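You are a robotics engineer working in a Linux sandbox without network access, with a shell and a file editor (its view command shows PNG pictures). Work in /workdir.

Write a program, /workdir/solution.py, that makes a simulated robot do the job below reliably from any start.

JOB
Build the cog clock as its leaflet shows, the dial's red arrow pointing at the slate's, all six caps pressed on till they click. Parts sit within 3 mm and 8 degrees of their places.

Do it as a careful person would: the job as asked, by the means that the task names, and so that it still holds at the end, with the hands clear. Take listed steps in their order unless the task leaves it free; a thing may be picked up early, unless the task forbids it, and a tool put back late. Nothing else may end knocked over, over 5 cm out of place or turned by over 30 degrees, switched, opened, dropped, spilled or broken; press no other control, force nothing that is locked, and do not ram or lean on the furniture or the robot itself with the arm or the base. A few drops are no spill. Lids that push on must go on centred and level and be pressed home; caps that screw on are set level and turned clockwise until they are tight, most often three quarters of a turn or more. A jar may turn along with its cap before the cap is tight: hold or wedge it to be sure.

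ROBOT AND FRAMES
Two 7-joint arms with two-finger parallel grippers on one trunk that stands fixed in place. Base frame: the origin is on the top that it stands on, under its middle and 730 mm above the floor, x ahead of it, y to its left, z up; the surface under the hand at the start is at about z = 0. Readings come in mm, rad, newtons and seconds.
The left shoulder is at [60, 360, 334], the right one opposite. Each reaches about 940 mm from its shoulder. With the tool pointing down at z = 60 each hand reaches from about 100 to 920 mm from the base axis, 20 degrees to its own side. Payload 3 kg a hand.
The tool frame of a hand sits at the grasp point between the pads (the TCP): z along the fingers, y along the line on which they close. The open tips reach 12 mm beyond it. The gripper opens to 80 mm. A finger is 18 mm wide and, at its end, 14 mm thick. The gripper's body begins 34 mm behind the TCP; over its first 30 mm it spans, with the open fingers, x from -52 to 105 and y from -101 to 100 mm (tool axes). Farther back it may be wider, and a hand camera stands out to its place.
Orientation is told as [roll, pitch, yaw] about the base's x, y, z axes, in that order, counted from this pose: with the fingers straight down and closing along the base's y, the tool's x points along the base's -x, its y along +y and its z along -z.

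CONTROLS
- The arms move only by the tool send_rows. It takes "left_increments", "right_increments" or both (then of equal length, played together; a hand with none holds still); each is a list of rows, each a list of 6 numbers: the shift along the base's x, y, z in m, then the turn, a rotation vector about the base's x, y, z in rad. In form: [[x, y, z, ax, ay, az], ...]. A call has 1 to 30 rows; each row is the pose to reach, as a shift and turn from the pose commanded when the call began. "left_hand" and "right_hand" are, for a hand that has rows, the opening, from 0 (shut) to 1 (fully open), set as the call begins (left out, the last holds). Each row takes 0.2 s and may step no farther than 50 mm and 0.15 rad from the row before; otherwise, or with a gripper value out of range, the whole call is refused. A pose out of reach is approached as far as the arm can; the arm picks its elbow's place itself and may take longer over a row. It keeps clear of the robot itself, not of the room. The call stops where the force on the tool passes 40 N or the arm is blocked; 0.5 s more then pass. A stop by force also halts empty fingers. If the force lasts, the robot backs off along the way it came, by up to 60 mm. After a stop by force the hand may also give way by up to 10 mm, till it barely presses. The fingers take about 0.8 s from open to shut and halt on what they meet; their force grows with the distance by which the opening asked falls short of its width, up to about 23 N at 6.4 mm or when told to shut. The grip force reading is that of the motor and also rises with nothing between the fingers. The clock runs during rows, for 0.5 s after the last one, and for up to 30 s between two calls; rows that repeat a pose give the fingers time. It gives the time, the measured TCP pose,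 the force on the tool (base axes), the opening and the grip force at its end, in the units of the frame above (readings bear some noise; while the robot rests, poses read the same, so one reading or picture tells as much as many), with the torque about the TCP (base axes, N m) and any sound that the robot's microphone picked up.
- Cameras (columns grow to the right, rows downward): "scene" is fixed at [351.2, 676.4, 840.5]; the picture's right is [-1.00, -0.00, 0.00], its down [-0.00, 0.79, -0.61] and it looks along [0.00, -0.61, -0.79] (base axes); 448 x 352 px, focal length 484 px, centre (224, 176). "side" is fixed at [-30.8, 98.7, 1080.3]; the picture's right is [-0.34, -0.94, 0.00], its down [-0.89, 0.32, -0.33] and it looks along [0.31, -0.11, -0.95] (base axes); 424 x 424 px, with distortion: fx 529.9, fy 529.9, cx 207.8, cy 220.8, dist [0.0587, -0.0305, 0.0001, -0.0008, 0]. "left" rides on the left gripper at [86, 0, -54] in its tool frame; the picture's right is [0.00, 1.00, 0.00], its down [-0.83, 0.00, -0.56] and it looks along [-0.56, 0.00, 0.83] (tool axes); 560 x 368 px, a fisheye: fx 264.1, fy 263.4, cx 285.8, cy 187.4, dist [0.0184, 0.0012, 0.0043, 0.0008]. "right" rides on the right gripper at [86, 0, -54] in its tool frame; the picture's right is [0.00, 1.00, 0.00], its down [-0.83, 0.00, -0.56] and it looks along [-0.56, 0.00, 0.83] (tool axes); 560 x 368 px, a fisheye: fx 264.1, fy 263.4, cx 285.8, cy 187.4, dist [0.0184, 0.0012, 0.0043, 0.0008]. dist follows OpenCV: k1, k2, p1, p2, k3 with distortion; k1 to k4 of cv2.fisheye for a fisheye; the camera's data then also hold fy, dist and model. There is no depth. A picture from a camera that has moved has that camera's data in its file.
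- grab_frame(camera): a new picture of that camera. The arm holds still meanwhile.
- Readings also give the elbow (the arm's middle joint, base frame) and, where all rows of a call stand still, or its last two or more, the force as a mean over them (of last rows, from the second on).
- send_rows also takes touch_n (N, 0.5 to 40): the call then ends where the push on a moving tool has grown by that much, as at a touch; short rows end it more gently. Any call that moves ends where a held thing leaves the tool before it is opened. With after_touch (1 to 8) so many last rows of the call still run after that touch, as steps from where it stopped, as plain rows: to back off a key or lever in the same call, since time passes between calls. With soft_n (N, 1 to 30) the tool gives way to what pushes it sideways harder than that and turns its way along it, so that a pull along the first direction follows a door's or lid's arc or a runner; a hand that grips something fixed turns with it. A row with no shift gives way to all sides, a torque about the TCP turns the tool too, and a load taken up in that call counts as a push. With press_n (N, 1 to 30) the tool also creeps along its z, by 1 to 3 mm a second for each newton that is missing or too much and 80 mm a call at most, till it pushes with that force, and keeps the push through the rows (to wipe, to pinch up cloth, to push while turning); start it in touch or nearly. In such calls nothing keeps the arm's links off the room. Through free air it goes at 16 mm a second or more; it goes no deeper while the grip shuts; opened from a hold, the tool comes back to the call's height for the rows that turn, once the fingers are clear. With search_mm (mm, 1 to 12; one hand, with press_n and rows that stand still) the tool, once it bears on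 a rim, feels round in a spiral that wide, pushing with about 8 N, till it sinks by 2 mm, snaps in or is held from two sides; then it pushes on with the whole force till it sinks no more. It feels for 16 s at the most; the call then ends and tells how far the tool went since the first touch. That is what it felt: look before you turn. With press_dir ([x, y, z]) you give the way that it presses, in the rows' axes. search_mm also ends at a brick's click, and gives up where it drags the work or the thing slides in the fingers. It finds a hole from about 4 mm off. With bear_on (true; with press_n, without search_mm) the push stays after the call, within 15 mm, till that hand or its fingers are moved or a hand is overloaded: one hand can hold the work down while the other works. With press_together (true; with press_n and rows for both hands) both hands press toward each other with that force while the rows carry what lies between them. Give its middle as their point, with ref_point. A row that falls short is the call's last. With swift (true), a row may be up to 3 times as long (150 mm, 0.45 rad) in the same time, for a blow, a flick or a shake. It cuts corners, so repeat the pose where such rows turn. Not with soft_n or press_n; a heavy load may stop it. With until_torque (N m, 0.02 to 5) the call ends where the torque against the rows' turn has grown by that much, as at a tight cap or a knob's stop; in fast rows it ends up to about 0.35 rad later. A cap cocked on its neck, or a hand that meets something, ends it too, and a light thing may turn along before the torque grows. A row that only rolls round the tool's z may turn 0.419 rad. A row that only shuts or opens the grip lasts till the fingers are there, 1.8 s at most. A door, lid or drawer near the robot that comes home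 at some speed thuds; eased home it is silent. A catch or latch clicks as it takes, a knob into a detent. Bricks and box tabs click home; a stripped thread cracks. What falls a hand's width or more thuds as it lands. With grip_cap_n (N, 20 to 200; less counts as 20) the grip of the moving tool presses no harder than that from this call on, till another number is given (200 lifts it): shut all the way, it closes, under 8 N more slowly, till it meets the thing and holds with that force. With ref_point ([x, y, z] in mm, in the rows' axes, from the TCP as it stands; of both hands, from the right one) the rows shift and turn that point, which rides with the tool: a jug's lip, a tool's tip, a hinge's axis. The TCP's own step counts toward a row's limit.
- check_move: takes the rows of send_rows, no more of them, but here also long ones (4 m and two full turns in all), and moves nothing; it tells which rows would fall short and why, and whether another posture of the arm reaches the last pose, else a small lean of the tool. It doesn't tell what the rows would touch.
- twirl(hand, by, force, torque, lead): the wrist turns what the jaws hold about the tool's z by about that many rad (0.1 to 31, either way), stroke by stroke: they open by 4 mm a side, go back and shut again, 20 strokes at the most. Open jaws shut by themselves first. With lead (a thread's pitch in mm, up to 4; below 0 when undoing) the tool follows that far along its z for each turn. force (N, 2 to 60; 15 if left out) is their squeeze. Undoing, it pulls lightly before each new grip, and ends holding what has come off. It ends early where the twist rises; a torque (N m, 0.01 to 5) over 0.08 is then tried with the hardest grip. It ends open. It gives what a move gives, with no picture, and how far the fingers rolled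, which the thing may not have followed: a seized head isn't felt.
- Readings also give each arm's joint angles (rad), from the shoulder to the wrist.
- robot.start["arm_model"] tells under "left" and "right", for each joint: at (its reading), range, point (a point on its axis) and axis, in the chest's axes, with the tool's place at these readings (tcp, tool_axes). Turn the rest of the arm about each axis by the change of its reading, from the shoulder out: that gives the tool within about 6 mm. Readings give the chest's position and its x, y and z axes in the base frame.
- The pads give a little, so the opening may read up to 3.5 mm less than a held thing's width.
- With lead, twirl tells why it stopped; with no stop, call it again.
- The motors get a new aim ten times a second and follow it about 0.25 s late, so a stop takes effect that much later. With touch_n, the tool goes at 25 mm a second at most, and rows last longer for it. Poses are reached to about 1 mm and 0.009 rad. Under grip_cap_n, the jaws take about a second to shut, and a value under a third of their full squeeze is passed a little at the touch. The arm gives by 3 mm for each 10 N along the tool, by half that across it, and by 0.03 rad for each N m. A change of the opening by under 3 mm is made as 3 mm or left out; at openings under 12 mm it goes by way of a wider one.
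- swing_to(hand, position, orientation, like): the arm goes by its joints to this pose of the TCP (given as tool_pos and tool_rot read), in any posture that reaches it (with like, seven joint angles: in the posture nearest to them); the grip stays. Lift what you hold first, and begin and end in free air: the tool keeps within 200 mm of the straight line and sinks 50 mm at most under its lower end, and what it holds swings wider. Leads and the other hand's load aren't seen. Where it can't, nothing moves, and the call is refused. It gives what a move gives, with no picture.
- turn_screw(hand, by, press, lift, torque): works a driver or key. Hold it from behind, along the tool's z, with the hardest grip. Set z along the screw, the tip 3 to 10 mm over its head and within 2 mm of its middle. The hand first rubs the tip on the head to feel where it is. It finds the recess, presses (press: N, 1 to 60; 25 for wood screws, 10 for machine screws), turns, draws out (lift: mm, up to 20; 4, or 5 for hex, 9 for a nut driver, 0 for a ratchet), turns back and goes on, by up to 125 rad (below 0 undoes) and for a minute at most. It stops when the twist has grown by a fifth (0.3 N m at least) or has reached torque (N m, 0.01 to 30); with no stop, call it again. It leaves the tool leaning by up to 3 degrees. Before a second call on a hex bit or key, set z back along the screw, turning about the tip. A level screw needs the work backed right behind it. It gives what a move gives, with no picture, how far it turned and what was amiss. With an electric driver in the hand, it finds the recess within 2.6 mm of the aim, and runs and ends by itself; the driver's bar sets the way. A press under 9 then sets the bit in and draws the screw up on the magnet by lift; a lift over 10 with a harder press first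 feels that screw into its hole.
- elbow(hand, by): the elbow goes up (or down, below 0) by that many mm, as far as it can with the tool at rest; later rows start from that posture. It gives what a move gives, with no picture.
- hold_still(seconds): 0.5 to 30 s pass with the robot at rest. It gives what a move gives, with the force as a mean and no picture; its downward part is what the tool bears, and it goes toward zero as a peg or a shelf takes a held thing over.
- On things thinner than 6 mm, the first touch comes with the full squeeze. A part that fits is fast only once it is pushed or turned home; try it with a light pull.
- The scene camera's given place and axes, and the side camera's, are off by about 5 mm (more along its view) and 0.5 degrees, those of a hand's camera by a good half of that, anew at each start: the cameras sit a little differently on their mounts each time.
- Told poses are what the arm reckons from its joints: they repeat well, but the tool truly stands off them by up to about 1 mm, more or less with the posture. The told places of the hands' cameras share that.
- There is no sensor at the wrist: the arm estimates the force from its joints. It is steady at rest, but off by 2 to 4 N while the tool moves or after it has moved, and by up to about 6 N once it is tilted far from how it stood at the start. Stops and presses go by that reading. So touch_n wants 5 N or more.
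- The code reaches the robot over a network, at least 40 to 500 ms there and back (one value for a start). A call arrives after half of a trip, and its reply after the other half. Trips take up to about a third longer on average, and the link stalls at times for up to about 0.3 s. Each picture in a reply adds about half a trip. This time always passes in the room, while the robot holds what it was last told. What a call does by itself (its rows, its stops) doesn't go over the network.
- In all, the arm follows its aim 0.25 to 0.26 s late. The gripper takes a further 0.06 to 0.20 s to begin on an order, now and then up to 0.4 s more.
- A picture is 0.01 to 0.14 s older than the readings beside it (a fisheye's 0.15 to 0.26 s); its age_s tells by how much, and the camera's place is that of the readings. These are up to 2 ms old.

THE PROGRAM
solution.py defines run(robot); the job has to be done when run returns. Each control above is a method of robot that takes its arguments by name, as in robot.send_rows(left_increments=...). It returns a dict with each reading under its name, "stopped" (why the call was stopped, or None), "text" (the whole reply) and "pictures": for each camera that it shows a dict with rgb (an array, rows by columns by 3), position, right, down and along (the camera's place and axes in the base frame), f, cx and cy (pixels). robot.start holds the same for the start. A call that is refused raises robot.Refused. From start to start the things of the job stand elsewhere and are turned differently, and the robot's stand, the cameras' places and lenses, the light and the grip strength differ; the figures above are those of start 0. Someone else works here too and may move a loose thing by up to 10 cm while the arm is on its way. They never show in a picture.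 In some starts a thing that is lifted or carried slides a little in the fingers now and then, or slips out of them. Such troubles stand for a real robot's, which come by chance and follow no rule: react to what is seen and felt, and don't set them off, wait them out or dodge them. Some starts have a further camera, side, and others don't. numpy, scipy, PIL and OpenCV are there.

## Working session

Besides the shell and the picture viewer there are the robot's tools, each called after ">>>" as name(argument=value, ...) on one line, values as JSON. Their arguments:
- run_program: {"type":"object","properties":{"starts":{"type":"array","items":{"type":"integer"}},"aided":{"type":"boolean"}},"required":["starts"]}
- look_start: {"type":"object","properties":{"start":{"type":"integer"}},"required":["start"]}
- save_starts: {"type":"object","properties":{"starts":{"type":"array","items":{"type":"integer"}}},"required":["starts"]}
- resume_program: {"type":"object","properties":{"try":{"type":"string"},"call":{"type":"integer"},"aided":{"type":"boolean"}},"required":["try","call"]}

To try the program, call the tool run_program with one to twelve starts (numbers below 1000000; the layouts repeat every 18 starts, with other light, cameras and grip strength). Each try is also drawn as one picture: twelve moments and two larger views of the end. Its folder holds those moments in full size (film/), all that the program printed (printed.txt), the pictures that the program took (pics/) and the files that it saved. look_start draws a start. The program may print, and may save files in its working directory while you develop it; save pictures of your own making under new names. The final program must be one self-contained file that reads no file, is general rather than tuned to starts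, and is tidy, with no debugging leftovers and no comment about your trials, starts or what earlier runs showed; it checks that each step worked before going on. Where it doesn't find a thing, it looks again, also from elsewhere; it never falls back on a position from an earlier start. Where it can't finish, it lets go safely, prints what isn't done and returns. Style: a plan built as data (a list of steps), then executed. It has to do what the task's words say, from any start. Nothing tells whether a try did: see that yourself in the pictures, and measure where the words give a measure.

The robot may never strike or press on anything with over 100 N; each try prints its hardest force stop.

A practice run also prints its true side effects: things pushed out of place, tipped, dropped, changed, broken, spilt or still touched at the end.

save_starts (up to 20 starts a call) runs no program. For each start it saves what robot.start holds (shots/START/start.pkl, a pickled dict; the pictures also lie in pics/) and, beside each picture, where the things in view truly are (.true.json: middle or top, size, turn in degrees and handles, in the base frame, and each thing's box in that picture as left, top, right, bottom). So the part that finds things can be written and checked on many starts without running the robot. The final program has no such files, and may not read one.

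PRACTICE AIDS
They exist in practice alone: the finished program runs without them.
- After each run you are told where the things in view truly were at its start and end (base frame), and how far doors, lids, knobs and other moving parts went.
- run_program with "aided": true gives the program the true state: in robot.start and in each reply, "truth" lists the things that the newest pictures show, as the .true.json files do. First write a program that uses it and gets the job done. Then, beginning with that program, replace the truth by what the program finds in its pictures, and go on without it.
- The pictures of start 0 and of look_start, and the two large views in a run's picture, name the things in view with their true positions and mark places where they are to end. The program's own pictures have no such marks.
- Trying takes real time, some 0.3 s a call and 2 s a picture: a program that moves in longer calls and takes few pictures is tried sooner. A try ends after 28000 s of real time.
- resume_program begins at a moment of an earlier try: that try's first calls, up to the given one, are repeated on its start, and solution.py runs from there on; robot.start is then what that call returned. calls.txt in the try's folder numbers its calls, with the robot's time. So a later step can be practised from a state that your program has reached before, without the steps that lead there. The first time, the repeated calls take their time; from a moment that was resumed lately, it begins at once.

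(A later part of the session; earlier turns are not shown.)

>>> run_program(starts=[1638,1639,1640,1641,1642,1643,1644,1645,1646,1647,1648,1649])

```text
start 1638: the program ran to its end; ended at 1693 s after 1291 calls; force stops 1, the hardest at 44 N; side effects: none; picture: runs/083_start1638/film.png
truly, at the start (base frame, mm): slate plaque middle [361.0, 34.0, 52.0], turned -4.0 degrees; big brass wheel middle [384.0, 304.0, 18.0], turned 28.0 degrees; copper wheel middle [486.0, 318.0, 18.0], turned 174.0 degrees; short spacer middle [205.0, 263.0, 17.0], turned -36.0 degrees; big steel wheel middle [543.0, -336.0, 13.0], turned -148.0 degrees; teal wheel middle [423.0, -290.0, 18.0], turned 10.0 degrees; short spacer middle [212.0, 296.0, 17.0], turned 179.0 degrees; small brass wheel middle [505.0, 210.0, 18.0], turned -4.0 degrees; middle spacer middle [271.0, 327.0, 22.0], turned -117.0 degrees; tall spacer middle [155.0, 176.0, 15.0], turned -78.0 degrees; clock dial middle [335.0, -292.0, 18.0], turned -90.0 degrees; hour hand middle [284.0, -117.0, 17.0], turned -49.0 degrees; minute hand middle [185.0, -56.0, 5.0], turned 90.0 degrees; pearl cap middle [195.0, 126.0, 18.0], turned -55.0 degrees; pearl cap middle [197.0, -199.0, 18.0], turned -54.0 degrees; pearl cap middle [217.0, 198.0, 18.0], turned 56.0 degrees
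truly, at the end (base frame, mm): slate plaque middle [360.0, 30.0, 52.0], turned -4.0 degrees; big brass wheel middle [298.0, 64.0, 30.0], turned 115.0 degrees; copper wheel middle [283.0, 11.0, 40.0], turned 140.0 degrees; short spacer middle [283.0, 11.0, 29.0], turned 68.0 degrees; big steel wheel middle [420.0, -8.0, 30.0], turned 140.0 degrees; teal wheel middle [439.0, 42.0, 40.0], turned -4.0 degrees; short spacer middle [439.0, 42.0, 29.0], turned 163.0 degrees; small brass wheel middle [413.0, 79.0, 50.0], turned -3.0 degrees; middle spacer middle [413.0, 79.0, 34.0], turned -120.0 degrees; tall spacer middle [360.0, 31.0, 39.0], turned -82.0 degrees; clock dial middle [360.0, 30.0, 60.0], turned -9.0 degrees; hour hand middle [351.0, 36.0, 71.0], turned 53.0 degrees; minute hand middle [375.0, 37.0, 80.0], turned -65.0 degrees; pearl cap middle [413.0, 79.0, 62.0], turned -60.0 degrees; pearl cap middle [360.0, 30.0, 91.0], turned -59.0 degrees; pearl cap middle [420.0, -8.0, 42.0], turned 88.0 degrees
short spacer: the short spacer slipped out of the fingers
hour hand: the hour hand has jammed or tipped on its pin
The clock is built.

start 1639: the program ran to its end; ended at 1667 s after 1080 calls; force stops 0; side effects: none; picture: runs/083_start1639/film.png
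truly, at the start (base frame, mm): slate plaque middle [365.0, 0.0, 52.0], turned -90.0 degrees; big brass wheel middle [472.0, 306.0, 18.0], turned 164.0 degrees; copper wheel middle [460.0, 200.0, 18.0], turned -90.0 degrees; short spacer middle [135.0, 211.0, 5.0], turned -165.0 degrees; big steel wheel middle [489.0, -315.0, 18.0], turned -92.0 degrees; teal wheel middle [476.0, -168.0, 18.0], turned 128.0 degrees; short spacer middle [218.0, 118.0, 17.0], turned 50.0 degrees; small brass wheel middle [330.0, 203.0, 18.0], turned -180.0 degrees; middle spacer middle [227.0, 327.0, 22.0], turned -142.0 degrees; tall spacer middle [154.0, 118.0, 15.0], turned 146.0 degrees; clock dial middle [335.0, -292.0, 18.0], turned -90.0 degrees; hour hand middle [147.0, -41.0, 5.0], turned -101.0 degrees; minute hand middle [140.0, 61.0, 5.0], turned -33.0 degrees; pearl cap middle [237.0, 165.0, 18.0], turned -90.0 degrees; pearl cap middle [143.0, -162.0, 6.0], turned 113.0 degrees; pearl cap middle [65.0, 158.0, 6.0], turned 98.0 degrees
truly, at the end (base frame, mm): slate plaque middle [368.0, 2.0, 52.0], turned -90.0 degrees; big brass wheel middle [399.0, 67.0, 30.0], turned 150.0 degrees; copper wheel middle [344.0, 79.0, 40.0], turned -90.0 degrees; short spacer middle [386.0, -75.0, 29.0], turned -151.0 degrees; big steel wheel middle [335.0, -60.0, 30.0], turned -162.0 degrees; teal wheel middle [386.0, -76.0, 40.0], turned 90.0 degrees; short spacer middle [344.0, 79.0, 29.0], turned -57.0 degrees; small brass wheel middle [421.0, -48.0, 50.0], turned 150.0 degrees; middle spacer middle [420.0, -47.0, 34.0], turned -144.0 degrees; tall spacer middle [369.0, 2.0, 39.0], turned 152.0 degrees; clock dial middle [368.0, 2.0, 60.0], turned -89.0 degrees; hour hand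 middle [375.0, 11.0, 71.0], turned -33.0 degrees; minute hand middle [377.0, -12.0, 80.0], turned -149.0 degrees; pearl cap middle [335.0, -60.0, 42.0], turned -91.0 degrees; pearl cap middle [398.0, 66.0, 42.0], turned 117.0 degrees; pearl cap middle [386.0, -76.0, 52.0], turned 106.0 degrees
big brass wheel: the big brass wheel slipped out of the fingers
The clock is built.

start 1640: the program ran to its end; ended at 1987 s after 1538 calls; force stops 1, the hardest at 40 N; side effects: none; picture: runs/083_start1640/film.png
truly, at the start (base frame, mm): slate plaque middle [391.0, -102.0, 52.0], turned 8.0 degrees; big brass wheel middle [514.0, 198.0, 18.0], turned -81.0 degrees; copper wheel middle [342.0, 214.0, 18.0], turned 164.0 degrees; short spacer middle [191.0, 145.0, 17.0], turned 132.0 degrees; big steel wheel middle [533.0, -403.0, 15.0], turned 64.0 degrees; teal wheel middle [486.0, -297.0, 18.0], turned 24.0 degrees; short spacer middle [272.0, 113.0, 17.0], turned -87.0 degrees; small brass wheel middle [381.0, 44.0, 18.0], turned -141.0 degrees; middle spacer middle [179.0, 218.0, 12.0], turned 153.0 degrees; tall spacer middle [282.0, 197.0, 27.0], turned 52.0 degrees; clock dial middle [328.0, -430.0, 18.0], turned -70.0 degrees; hour hand middle [199.0, -207.0, 17.0], turned 150.0 degrees; minute hand middle [223.0, -440.0, 17.0], turned 73.0 degrees; pearl cap middle [119.0, 34.0, 6.0], turned -37.0 degrees; pearl cap middle [151.0, -135.0, 6.0], turned -144.0 degrees; pearl cap middle [79.0, 59.0, 6.0], turned 95.0 degrees
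truly, at the end (base frame, mm): slate plaque middle [395.0, -103.0, 52.0], turned 8.0 degrees; big brass wheel middle [328.0, -82.0, 30.0], turned -52.0 degrees; copper wheel middle [323.0, -137.0, 40.0], turned -137.0 degrees; short spacer middle [470.0, -75.0, 29.0], turned 171.0 degrees; big steel wheel middle [461.0, -128.0, 30.0], turned 80.0 degrees; teal wheel middle [470.0, -75.0, 40.0], turned 6.0 degrees; short spacer middle [323.0, -137.0, 29.0], turned -136.0 degrees; small brass wheel middle [437.0, -44.0, 50.0], turned -110.0 degrees; middle spacer middle [437.0, -44.0, 34.0], turned -101.0 degrees; tall spacer middle [395.0, -103.0, 39.0], turned 60.0 degrees; clock dial middle [395.0, -102.0, 60.0], turned 8.0 degrees; hour hand middle [385.0, -98.0, 71.0], turned 65.0 degrees; minute hand middle [408.0, -92.0, 80.0], turned -53.0 degrees; pearl cap middle [437.0, -44.0, 62.0], turned -34.0 degrees; pearl cap middle [323.0, -137.0, 52.0], turned -139.0 degrees; pearl cap middle [395.0, -103.0, 91.0], turned 88.0 degrees
big brass wheel: the big brass wheel slipped out of the fingers
middle spacer: the middle spacer has jammed or tipped on its pin
middle spacer: the middle spacer slipped out of the fingers
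hour hand: the hour hand has jammed or tipped on its pin
The clock is built.

start 1641: the program ran to its end; ended at 1532 s after 1163 calls; force stops 0; side effects: none; picture: runs/083_start1641/film.png
truly, at the start (base frame, mm): slate plaque middle [365.0, 0.0, 52.0], turned -90.0 degrees; big brass wheel middle [515.0, 280.0, 18.0], turned 162.0 degrees; copper wheel middle [362.0, 295.0, 18.0], turned -66.0 degrees; short spacer middle [218.0, 334.0, 17.0], turned 16.0 degrees; big steel wheel middle [511.0, -363.0, 18.0], turned -135.0 degrees; teal wheel middle [385.0, -180.0, 18.0], turned 108.0 degrees; short spacer middle [131.0, 146.0, 5.0], turned 149.0 degrees; small brass wheel middle [389.0, 175.0, 18.0], turned 67.0 degrees; middle spacer middle [305.0, 397.0, 10.0], turned 113.0 degrees; tall spacer middle [177.0, 349.0, 15.0], turned -161.0 degrees; clock dial middle [327.0, -335.0, 18.0], turned -95.0 degrees; hour hand middle [230.0, -52.0, 17.0], turned 41.0 degrees; minute hand middle [110.0, -151.0, 5.0], turned -53.0 degrees; pearl cap middle [237.0, 165.0, 18.0], turned -90.0 degrees; pearl cap middle [209.0, -200.0, 18.0], turned 5.0 degrees; pearl cap middle [253.0, 202.0, 18.0], turned 15.0 degrees
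truly, at the end (base frame, mm): slate plaque middle [364.0, -2.0, 52.0], turned -90.0 degrees; big brass wheel middle [394.0, 62.0, 30.0], turned -150.0 degrees; copper wheel middle [340.0, 74.0, 40.0], turned -92.0 degrees; short spacer middle [381.0, -80.0, 29.0], turned -59.0 degrees; big steel wheel middle [330.0, -64.0, 30.0], turned -162.0 degrees; teal wheel middle [381.0, -80.0, 40.0], turned 90.0 degrees; short spacer middle [340.0, 74.0, 29.0], turned -153.0 degrees; small brass wheel middle [416.0, -52.0, 50.0], turned 30.0 degrees; middle spacer middle [416.0, -51.0, 34.0], turned 117.0 degrees; tall spacer middle [364.0, -2.0, 39.0], turned -167.0 degrees; clock dial middle [364.0, -1.0, 60.0], turned -90.0 degrees; hour hand middle [370.0, 7.0, 71.0], turned -33.0 degrees; minute hand middle [372.0, -16.0, 79.0], turned -150.0 degrees; pearl cap middle [330.0, -64.0, 42.0], turned -92.0 degrees; pearl cap middle [364.0, -2.0, 91.0], turned -8.0 degrees; pearl cap middle [340.0, 74.0, 52.0], turned -2.0 degrees
short spacer: the short spacer has slid too far in the fingers
dial: the dial slipped out of the fingers
The clock is built.

start 1642: the program ran to its end; ended at 1765 s after 1197 calls; force stops 0; side effects: none; picture: runs/083_start1642/film.png
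truly, at the start (base frame, mm): slate plaque middle [424.0, -15.0, 52.0], turned -100.0 degrees; big brass wheel middle [493.0, 294.0, 18.0], turned 175.0 degrees; copper wheel middle [386.0, 161.0, 18.0], turned -175.0 degrees; short spacer middle [190.0, 311.0, 17.0], turned 49.0 degrees; big steel wheel middle [508.0, -352.0, 18.0], turned -54.0 degrees; teal wheel middle [443.0, -216.0, 18.0], turned -47.0 degrees; short spacer middle [279.0, 168.0, 17.0], turned -156.0 degrees; small brass wheel middle [387.0, 231.0, 18.0], turned -173.0 degrees; middle spacer middle [274.0, 406.0, 10.0], turned -87.0 degrees; tall spacer middle [162.0, 208.0, 15.0], turned 131.0 degrees; clock dial middle [323.0, -334.0, 18.0], turned -69.0 degrees; hour hand middle [220.0, -24.0, 17.0], turned -13.0 degrees; minute hand middle [139.0, -246.0, 5.0], turned 73.0 degrees; pearl cap middle [96.0, 170.0, 6.0], turned 20.0 degrees; pearl cap middle [207.0, -147.0, 18.0], turned 13.0 degrees; pearl cap middle [61.0, 244.0, 6.0], turned 16.0 degrees
truly, at the end (base frame, mm): slate plaque middle [425.0, -18.0, 52.0], turned -100.0 degrees; big brass wheel middle [465.0, 40.0, 30.0], turned -160.0 degrees; copper wheel middle [414.0, 62.0, 40.0], turned 116.0 degrees; short spacer middle [428.0, -97.0, 29.0], turned -21.0 degrees; big steel wheel middle [381.0, -73.0, 30.0], turned -100.0 degrees; teal wheel middle [428.0, -98.0, 40.0], turned -10.0 degrees; short spacer middle [414.0, 61.0, 29.0], turned 14.0 degrees; small brass wheel middle [467.0, -76.0, 50.0], turned 22.0 degrees; middle spacer middle [467.0, -76.0, 34.0], turned -98.0 degrees; tall spacer middle [425.0, -18.0, 39.0], turned 135.0 degrees; clock dial middle [425.0, -18.0, 60.0], turned -100.0 degrees; hour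 hand middle [432.0, -10.0, 71.0], turned -42.0 degrees; minute hand middle [431.0, -33.0, 80.0], turned -160.0 degrees; pearl cap middle [428.0, -97.0, 52.0], turned 19.0 degrees; pearl cap middle [381.0, -73.0, 42.0], turned -103.0 degrees; pearl cap middle [425.0, -18.0, 91.0], turned 50.0 degrees
teal wheel: the teal wheel has slid too far in the fingers
The clock is built.

start 1643: the program ran to its end; ended at 1413 s after 1124 calls; force stops 0; side effects: none; picture: runs/083_start1643/film.png
truly, at the start (base frame, mm): slate plaque middle [344.0, -32.0, 52.0], turned 19.0 degrees; big brass wheel middle [426.0, 274.0, 18.0], turned 164.0 degrees; copper wheel middle [454.0, 159.0, 18.0], turned -91.0 degrees; short spacer middle [260.0, 113.0, 17.0], turned 157.0 degrees; big steel wheel middle [510.0, -339.0, 17.0], turned 80.0 degrees; teal wheel middle [343.0, -238.0, 18.0], turned 146.0 degrees; short spacer middle [281.0, 306.0, 17.0], turned -166.0 degrees; small brass wheel middle [377.0, 181.0, 18.0], turned 141.0 degrees; middle spacer middle [241.0, 342.0, 10.0], turned -160.0 degrees; tall spacer middle [149.0, 239.0, 15.0], turned 11.0 degrees; clock dial middle [293.0, -366.0, 18.0], turned -169.0 degrees; hour hand middle [138.0, -25.0, 5.0], turned -89.0 degrees; minute hand middle [137.0, 34.0, 5.0], turned 117.0 degrees; pearl cap middle [249.0, 149.0, 18.0], turned 130.0 degrees; pearl cap middle [181.0, -181.0, 18.0], turned -90.0 degrees; pearl cap middle [216.0, 196.0, 18.0], turned 137.0 degrees
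truly, at the end (base frame, mm): slate plaque middle [345.0, -30.0, 52.0], turned 19.0 degrees; big brass wheel middle [274.0, -22.0, 30.0], turned -161.0 degrees; copper wheel middle [281.0, -77.0, 40.0], turned -124.0 degrees; short spacer middle [281.0, -77.0, 29.0], turned 112.0 degrees; big steel wheel middle [415.0, -42.0, 30.0], turned -125.0 degrees; teal wheel middle [414.0, 12.0, 40.0], turned -161.0 degrees; short spacer middle [414.0, 12.0, 29.0], turned -90.0 degrees; small brass wheel middle [375.0, 36.0, 50.0], turned 139.0 degrees; middle spacer middle [376.0, 36.0, 34.0], turned -147.0 degrees; tall spacer middle [345.0, -30.0, 39.0], turned 29.0 degrees; clock dial middle [345.0, -30.0, 60.0], turned 19.0 degrees; hour hand middle [334.0, -27.0, 71.0], turned 77.0 degrees; minute hand middle [356.0, -17.0, 80.0], turned -39.0 degrees; pearl cap middle [415.0, -42.0, 42.0], turned 135.0 degrees; pearl cap middle [281.0, -77.0, 52.0], turned -87.0 degrees; pearl cap middle [275.0, -22.0, 42.0], turned 118.0 degrees
middle spacer: the middle spacer has jammed or tipped on its pin
The clock is built.

start 1644: the program ran to its end; ended at 1373 s after 1058 calls; force stops 0; side effects: none; picture: runs/083_start1644/film.png
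truly, at the start (base frame, mm): slate plaque middle [412.0, -117.0, 52.0], turned 1.0 degrees; big brass wheel middle [532.0, 219.0, 15.0], turned 61.0 degrees; copper wheel middle [370.0, 199.0, 18.0], turned 90.0 degrees; short spacer middle [208.0, 203.0, 17.0], turned 22.0 degrees; big steel wheel middle [522.0, -458.0, 18.0], turned -172.0 degrees; teal wheel middle [435.0, -327.0, 18.0], turned 56.0 degrees; short spacer middle [245.0, 206.0, 17.0], turned -75.0 degrees; small brass wheel middle [378.0, 127.0, 18.0], turned -129.0 degrees; middle spacer middle [159.0, 203.0, 10.0], turned -124.0 degrees; tall spacer middle [297.0, 216.0, 27.0], turned -49.0 degrees; clock dial middle [332.0, -411.0, 18.0], turned 82.0 degrees; hour hand middle [189.0, -242.0, 17.0], turned 147.0 degrees; minute hand middle [213.0, -149.0, 17.0], turned 66.0 degrees; pearl cap middle [147.0, 121.0, 6.0], turned 64.0 degrees; pearl cap middle [58.0, -203.0, 6.0], turned -124.0 degrees; pearl cap middle [181.0, 85.0, 6.0], turned -101.0 degrees
truly, at the end (base frame, mm): slate plaque middle [410.0, -114.0, 52.0], turned 1.0 degrees; big brass wheel middle [345.0, -85.0, 30.0], turned 61.0 degrees; copper wheel middle [335.0, -139.0, 40.0], turned 73.0 degrees; short spacer middle [487.0, -95.0, 29.0], turned 70.0 degrees; big steel wheel middle [472.0, -146.0, 30.0], turned -67.0 degrees; teal wheel middle [487.0, -95.0, 40.0], turned -90.0 degrees; short spacer middle [335.0, -139.0, 29.0], turned -165.0 degrees; small brass wheel middle [459.0, -61.0, 50.0], turned 2.0 degrees; middle spacer middle [459.0, -61.0, 34.0], turned -103.0 degrees; tall spacer middle [410.0, -114.0, 39.0], turned -55.0 degrees; clock dial middle [410.0, -113.0, 60.0], turned 2.0 degrees; hour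 hand middle [401.0, -108.0, 71.0], turned 58.0 degrees; minute hand middle [425.0, -105.0, 80.0], turned -59.0 degrees; pearl cap middle [334.0, -139.0, 52.0], turned 53.0 degrees; pearl cap middle [345.0, -85.0, 42.0], turned -9.0 degrees; pearl cap middle [410.0, -114.0, 91.0], turned -99.0 degrees
hour hand: the hour hand does not sit right
The clock is built.

start 1645: the program ran to its end; ended at 1819 s after 1345 calls; force stops 0; side effects: none; picture: runs/083_start1645/film.png
truly, at the start (base frame, mm): slate plaque middle [357.0, -22.0, 52.0], turned -91.0 degrees; big brass wheel middle [447.0, 287.0, 18.0], turned -91.0 degrees; copper wheel middle [454.0, 201.0, 18.0], turned 1.0 degrees; short spacer middle [197.0, 111.0, 17.0], turned -155.0 degrees; big steel wheel middle [543.0, -353.0, 6.0], turned -142.0 degrees; teal wheel middle [406.0, -221.0, 18.0], turned -54.0 degrees; short spacer middle [246.0, 114.0, 17.0], turned 174.0 degrees; small brass wheel middle [354.0, 196.0, 18.0], turned 172.0 degrees; middle spacer middle [271.0, 232.0, 22.0], turned 128.0 degrees; tall spacer middle [324.0, 373.0, 8.0], turned -12.0 degrees; clock dial middle [322.0, -314.0, 18.0], turned -91.0 degrees; hour hand middle [239.0, -312.0, 17.0], turned 123.0 degrees; minute hand middle [237.0, 23.0, 17.0], turned 136.0 degrees; pearl cap middle [160.0, 255.0, 6.0], turned 13.0 degrees; pearl cap middle [183.0, -157.0, 18.0], turned 57.0 degrees; pearl cap middle [217.0, 214.0, 18.0], turned 84.0 degrees
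truly, at the end (base frame, mm): slate plaque middle [353.0, -20.0, 52.0], turned -91.0 degrees; big brass wheel middle [385.0, 44.0, 30.0], turned -92.0 degrees; copper wheel middle [331.0, 57.0, 40.0], turned -90.0 degrees; short spacer middle [369.0, -98.0, 29.0], turned -156.0 degrees; big steel wheel middle [318.0, -81.0, 30.0], turned -164.0 degrees; teal wheel middle [369.0, -97.0, 40.0], turned 0.0 degrees; short spacer middle [331.0, 57.0, 29.0], turned -173.0 degrees; small brass wheel middle [404.0, -70.0, 50.0], turned 150.0 degrees; middle spacer middle [405.0, -70.0, 34.0], turned 131.0 degrees; tall spacer middle [354.0, -20.0, 39.0], turned 104.0 degrees; clock dial middle [353.0, -19.0, 60.0], turned -91.0 degrees; hour hand middle [359.0, -10.0, 71.0], turned -34.0 degrees; minute hand middle [361.0, -34.0, 80.0], turned -151.0 degrees; pearl cap middle [369.0, -98.0, 52.0], turned 55.0 degrees; pearl cap middle [405.0, -70.0, 62.0], turned 70.0 degrees; pearl cap middle [331.0, 57.0, 52.0], turned 96.0 degrees
minute hand: the minute hand has jammed or tipped on its pin
The clock is built.

start 1646: the program ran to its end; ended at 2060 s after 1369 calls; force stops 0; side effects: none; picture: runs/083_start1646/film.png
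truly, at the start (base frame, mm): slate plaque middle [371.0, 19.0, 52.0], turned -88.0 degrees; big brass wheel middle [423.0, 360.0, 18.0], turned 165.0 degrees; copper wheel middle [380.0, 231.0, 18.0], turned -61.0 degrees; short spacer middle [165.0, 447.0, 5.0], turned 161.0 degrees; big steel wheel middle [385.0, -294.0, 18.0], turned 96.0 degrees; teal wheel middle [499.0, -206.0, 6.0], turned 81.0 degrees; short spacer middle [159.0, 272.0, 17.0], turned -40.0 degrees; small brass wheel middle [302.0, 254.0, 18.0], turned -106.0 degrees; middle spacer middle [161.0, 173.0, 22.0], turned -87.0 degrees; tall spacer middle [91.0, 203.0, 15.0], turned -8.0 degrees; clock dial middle [285.0, -242.0, 18.0], turned -90.0 degrees; hour hand middle [33.0, -218.0, 5.0], turned 47.0 degrees; minute hand middle [181.0, 72.0, 17.0], turned 127.0 degrees; pearl cap middle [37.0, 198.0, 6.0], turned 49.0 degrees; pearl cap middle [173.0, -56.0, 18.0], turned 117.0 degrees; pearl cap middle [5.0, 236.0, 6.0], turned 105.0 degrees
truly, at the end (base frame, mm): slate plaque middle [368.0, 20.0, 52.0], turned -88.0 degrees; big brass wheel middle [395.0, 86.0, 30.0], turned 152.0 degrees; copper wheel middle [341.0, 96.0, 40.0], turned -88.0 degrees; short spacer middle [387.0, -57.0, 29.0], turned 136.0 degrees; big steel wheel middle [335.0, -43.0, 30.0], turned -16.0 degrees; teal wheel middle [387.0, -57.0, 40.0], turned 91.0 degrees; short spacer middle [341.0, 96.0, 29.0], turned -132.0 degrees; small brass wheel middle [421.0, -28.0, 50.0], turned 151.0 degrees; middle spacer middle [421.0, -28.0, 34.0], turned -76.0 degrees; tall spacer middle [368.0, 20.0, 39.0], turned -10.0 degrees; clock dial middle [367.0, 20.0, 60.0], turned -88.0 degrees; hour hand middle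 [373.0, 29.0, 71.0], turned -31.0 degrees; minute hand middle [376.0, 6.0, 80.0], turned -148.0 degrees; pearl cap middle [387.0, -57.0, 52.0], turned 31.0 degrees; pearl cap middle [336.0, -43.0, 42.0], turned 42.0 degrees; pearl cap middle [421.0, -28.0, 62.0], turned 119.0 degrees
cap: the cap slipped out of the fingers
The clock is built.

start 1647: the program ran to its end; ended at 2518 s after 1688 calls; force stops 0; side effects: none; picture: runs/083_start1647/film.png
truly, at the start (base frame, mm): slate plaque middle [315.0, 0.0, 52.0], turned -90.0 degrees; big brass wheel middle [330.0, 300.0, 18.0], turned -123.0 degrees; copper wheel middle [402.0, 171.0, 18.0], turned -103.0 degrees; short spacer middle [153.0, 156.0, 17.0], turned -19.0 degrees; big steel wheel middle [457.0, -331.0, 18.0], turned -93.0 degrees; teal wheel middle [427.0, -235.0, 18.0], turned -17.0 degrees; short spacer middle [158.0, 200.0, 17.0], turned -78.0 degrees; small brass wheel middle [315.0, 190.0, 18.0], turned -90.0 degrees; middle spacer middle [131.0, 248.0, 10.0], turned -68.0 degrees; tall spacer middle [103.0, 168.0, 15.0], turned 104.0 degrees; clock dial middle [259.0, -278.0, 18.0], turned 155.0 degrees; hour hand middle [112.0, 46.0, 5.0], turned -128.0 degrees; minute hand middle [173.0, -52.0, 17.0], turned -167.0 degrees; pearl cap middle [63.0, 159.0, 6.0], turned -140.0 degrees; pearl cap middle [187.0, -144.0, 18.0], turned 114.0 degrees; pearl cap middle [-29.0, 111.0, 6.0], turned -106.0 degrees
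truly, at the end (base frame, mm): slate plaque middle [316.0, 2.0, 52.0], turned -90.0 degrees; big brass wheel middle [345.0, 66.0, 30.0], turned -90.0 degrees; copper wheel middle [292.0, 78.0, 40.0], turned -161.0 degrees; short spacer middle [333.0, -76.0, 29.0], turned 112.0 degrees; big steel wheel middle [282.0, -60.0, 30.0], turned 54.0 degrees; teal wheel middle [333.0, -75.0, 40.0], turned -90.0 degrees; short spacer middle [292.0, 78.0, 29.0], turned -92.0 degrees; small brass wheel middle [368.0, -48.0, 50.0], turned -90.0 degrees; middle spacer middle [368.0, -48.0, 34.0], turned -142.0 degrees; tall spacer middle [316.0, 2.0, 39.0], turned 106.0 degrees; clock dial middle [316.0, 2.0, 60.0], turned -91.0 degrees; hour hand middle [321.0, 11.0, 71.0], turned -33.0 degrees; minute hand middle [325.0, -12.0, 80.0], turned -150.0 degrees; pearl cap middle [292.0, 78.0, 52.0], turned -168.0 degrees; pearl cap middle [282.0, -60.0, 42.0], turned 70.0 degrees; pearl cap middle [333.0, -76.0, 52.0], turned -167.0 degrees
big steel wheel: the big steel wheel slipped out of the fingers
big steel wheel: the big steel wheel slipped out of the fingers
short spacer: the short spacer has jammed or tipped on its pin
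short spacer: the short spacer slipped out of the fingers
short spacer: the short spacer has jammed or tipped on its pin
cap: the cap slipped out of the fingers
The clock is built.

start 1648: the program ran to its end; ended at 711 s after 426 calls; force stops 0; side effects: none; picture: runs/083_start1648/film.png
truly, at the start (base frame, mm): slate plaque middle [397.0, -93.0, 52.0], turned 12.0 degrees; big brass wheel middle [344.0, 86.0, 18.0], turned 6.0 degrees; copper wheel middle [497.0, 187.0, 18.0], turned 2.0 degrees; short spacer middle [182.0, 313.0, 8.0], turned 94.0 degrees; big steel wheel middle [523.0, -344.0, 17.0], turned -45.0 degrees; teal wheel middle [422.0, -323.0, 18.0], turned 119.0 degrees; short spacer middle [257.0, 288.0, 17.0], turned 127.0 degrees; small brass wheel middle [353.0, 267.0, 18.0], turned 19.0 degrees; middle spacer middle [290.0, 403.0, 10.0], turned -54.0 degrees; tall spacer middle [299.0, 301.0, 27.0], turned 78.0 degrees; clock dial middle [307.0, -277.0, 18.0], turned 92.0 degrees; hour hand middle [237.0, 97.0, 17.0], turned -40.0 degrees; minute hand middle [136.0, -55.0, 5.0], turned 127.0 degrees; pearl cap middle [125.0, 136.0, 6.0], turned -97.0 degrees; pearl cap middle [205.0, -188.0, 18.0], turned 77.0 degrees; pearl cap middle [260.0, 231.0, 18.0], turned 53.0 degrees
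truly, at the end (base frame, mm): slate plaque middle [397.0, -93.0, 52.0], turned 12.0 degrees; big brass wheel middle [328.0, -76.0, 30.0], turned -48.0 degrees; copper wheel middle [497.0, 187.0, 18.0], turned 2.0 degrees; short spacer middle [166.0, 307.0, 8.0], turned 100.0 degrees; big steel wheel middle [465.0, -113.0, 30.0], turned 84.0 degrees; teal wheel middle [422.0, -323.0, 18.0], turned 119.0 degrees; short spacer middle [328.0, -132.0, 29.0], turned 65.0 degrees; small brass wheel middle [353.0, 267.0, 18.0], turned 19.0 degrees; middle spacer middle [435.0, -31.0, 34.0], turned -38.0 degrees; tall spacer middle [397.0, -93.0, 39.0], turned 73.0 degrees; clock dial middle [307.0, -277.0, 18.0], turned 92.0 degrees; hour hand middle [237.0, 97.0, 17.0], turned -39.0 degrees; minute hand middle [136.0, -55.0, 5.0], turned 127.0 degrees; pearl cap middle [125.0, 136.0, 6.0], turned -97.0 degrees; pearl cap middle [205.0, -188.0, 18.0], turned 78.0 degrees; pearl cap middle [352.0, 89.0, 18.0], turned 54.0 degrees
Stopping: no hand can get at the short spacer.
Not done: the short spacer on the right pin.
Not done: the teal wheel on the right pin.
Not done: the copper wheel on the left pin.
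Not done: the small brass wheel on the upper right pin.
Not done: the cap on the lower right pin.
Not done: the cap on the upper left pin.
Not done: the cap on the left pin.
Not done: the cap on the right pin.
Not done: the cap on the upper right pin.
Not done: the dial on the centre pin.
Not done: the hour hand on the centre pin.
Not done: the minute hand on the centre pin.
Not done: the cap on the centre pin.

start 1649: the program ran to its end; ended at 1750 s after 1121 calls; force stops 0; side effects: none; picture: runs/083_start1649/film.png
truly, at the start (base frame, mm): slate plaque middle [365.0, 0.0, 52.0], turned -90.0 degrees; big brass wheel middle [445.0, 283.0, 18.0], turned 20.0 degrees; copper wheel middle [411.0, 187.0, 18.0], turned 106.0 degrees; short spacer middle [193.0, 174.0, 17.0], turned 23.0 degrees; big steel wheel middle [463.0, -350.0, 18.0], turned 78.0 degrees; teal wheel middle [462.0, -227.0, 18.0], turned -34.0 degrees; short spacer middle [228.0, 403.0, 5.0], turned 171.0 degrees; small brass wheel middle [492.0, 64.0, 18.0], turned -74.0 degrees; middle spacer middle [204.0, 283.0, 22.0], turned 118.0 degrees; tall spacer middle [215.0, 219.0, 27.0], turned 173.0 degrees; clock dial middle [335.0, -292.0, 18.0], turned -90.0 degrees; hour hand middle [203.0, -316.0, 17.0], turned -130.0 degrees; minute hand middle [205.0, -53.0, 17.0], turned -67.0 degrees; pearl cap middle [220.0, 125.0, 18.0], turned 61.0 degrees; pearl cap middle [181.0, -173.0, 6.0], turned 175.0 degrees; pearl cap middle [263.0, 193.0, 18.0], turned 103.0 degrees
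truly, at the end (base frame, mm): slate plaque middle [365.0, 1.0, 52.0], turned -90.0 degrees; big brass wheel middle [396.0, 65.0, 30.0], turned 30.0 degrees; copper wheel middle [341.0, 77.0, 40.0], turned 56.0 degrees; short spacer middle [341.0, 77.0, 29.0], turned 3.0 degrees; big steel wheel middle [332.0, -62.0, 30.0], turned 126.0 degrees; teal wheel middle [383.0, -77.0, 40.0], turned -90.0 degrees; short spacer middle [383.0, -77.0, 29.0], turned 144.0 degrees; small brass wheel middle [417.0, -49.0, 50.0], turned -91.0 degrees; middle spacer middle [418.0, -49.0, 34.0], turned 118.0 degrees; tall spacer middle [366.0, 1.0, 39.0], turned 166.0 degrees; clock dial middle [365.0, 0.0, 60.0], turned -88.0 degrees; hour hand middle [371.0, 9.0, 71.0], turned -35.0 degrees; minute hand middle [374.0, -13.0, 80.0], turned -148.0 degrees; pearl cap middle [332.0, -61.0, 42.0], turned 46.0 degrees; pearl cap middle [365.0, 1.0, 91.0], turned 140.0 degrees; pearl cap middle [395.0, 65.0, 42.0], turned 117.0 degrees
dial: the dial slipped out of the fingers
The clock is built.
```

```bash
cd /workdir && cmp solution.py dev/final_083.py && echo same && ls runs/083_start1648 runs/083_start1648/film | head -40 && tail -n 25 runs/083_start1648/calls.txt | cut -c1-170; for s in $(seq 1638 1649); do echo $s $(grep -ci click runs/083_start$s/calls.txt); done
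```

```text
same
runs/083_start1648:
calls.txt
film
film.png
pics
printed.txt
solution.py

runs/083_start1648/film:
00_0s.png
01_25s.png
02_65s.png
03_97s.png
04_122s.png
05_172s.png
06_218s.png
07_304s.png
08_378s.png
09_468s.png
10_645s.png
11_711s.png
402 671.6 s send_rows
403 673.4 s send_rows
404 675.1 s send_rows
405 675.9 s check_move
406 678.3 s send_rows
407 681.7 s send_rows
408 683.6 s send_rows
409 685.6 s send_rows
410 688.4 s check_move
411 690.3 s send_rows
412 692.7 s swing_to
413 693.1 s check_move
414 695.2 s swing_to
415 697.4 s swing_to
416 697.9 s check_move
417 698.3 s check_move
418 702.3 s check_move
419 702.8 s check_move
420 703.3 s check_move
421 703.8 s check_move
422 705.3 s send_rows
423 705.9 s check_move
424 707.2 s send_rows
425 708.8 s send_rows
426 711.0 s swing_to
1638 0
1639 0
1640 0
1641 0
1642 0
1643 0
1644 0
1645 0
1646 0
1647 0
1648 0
1649 0
```

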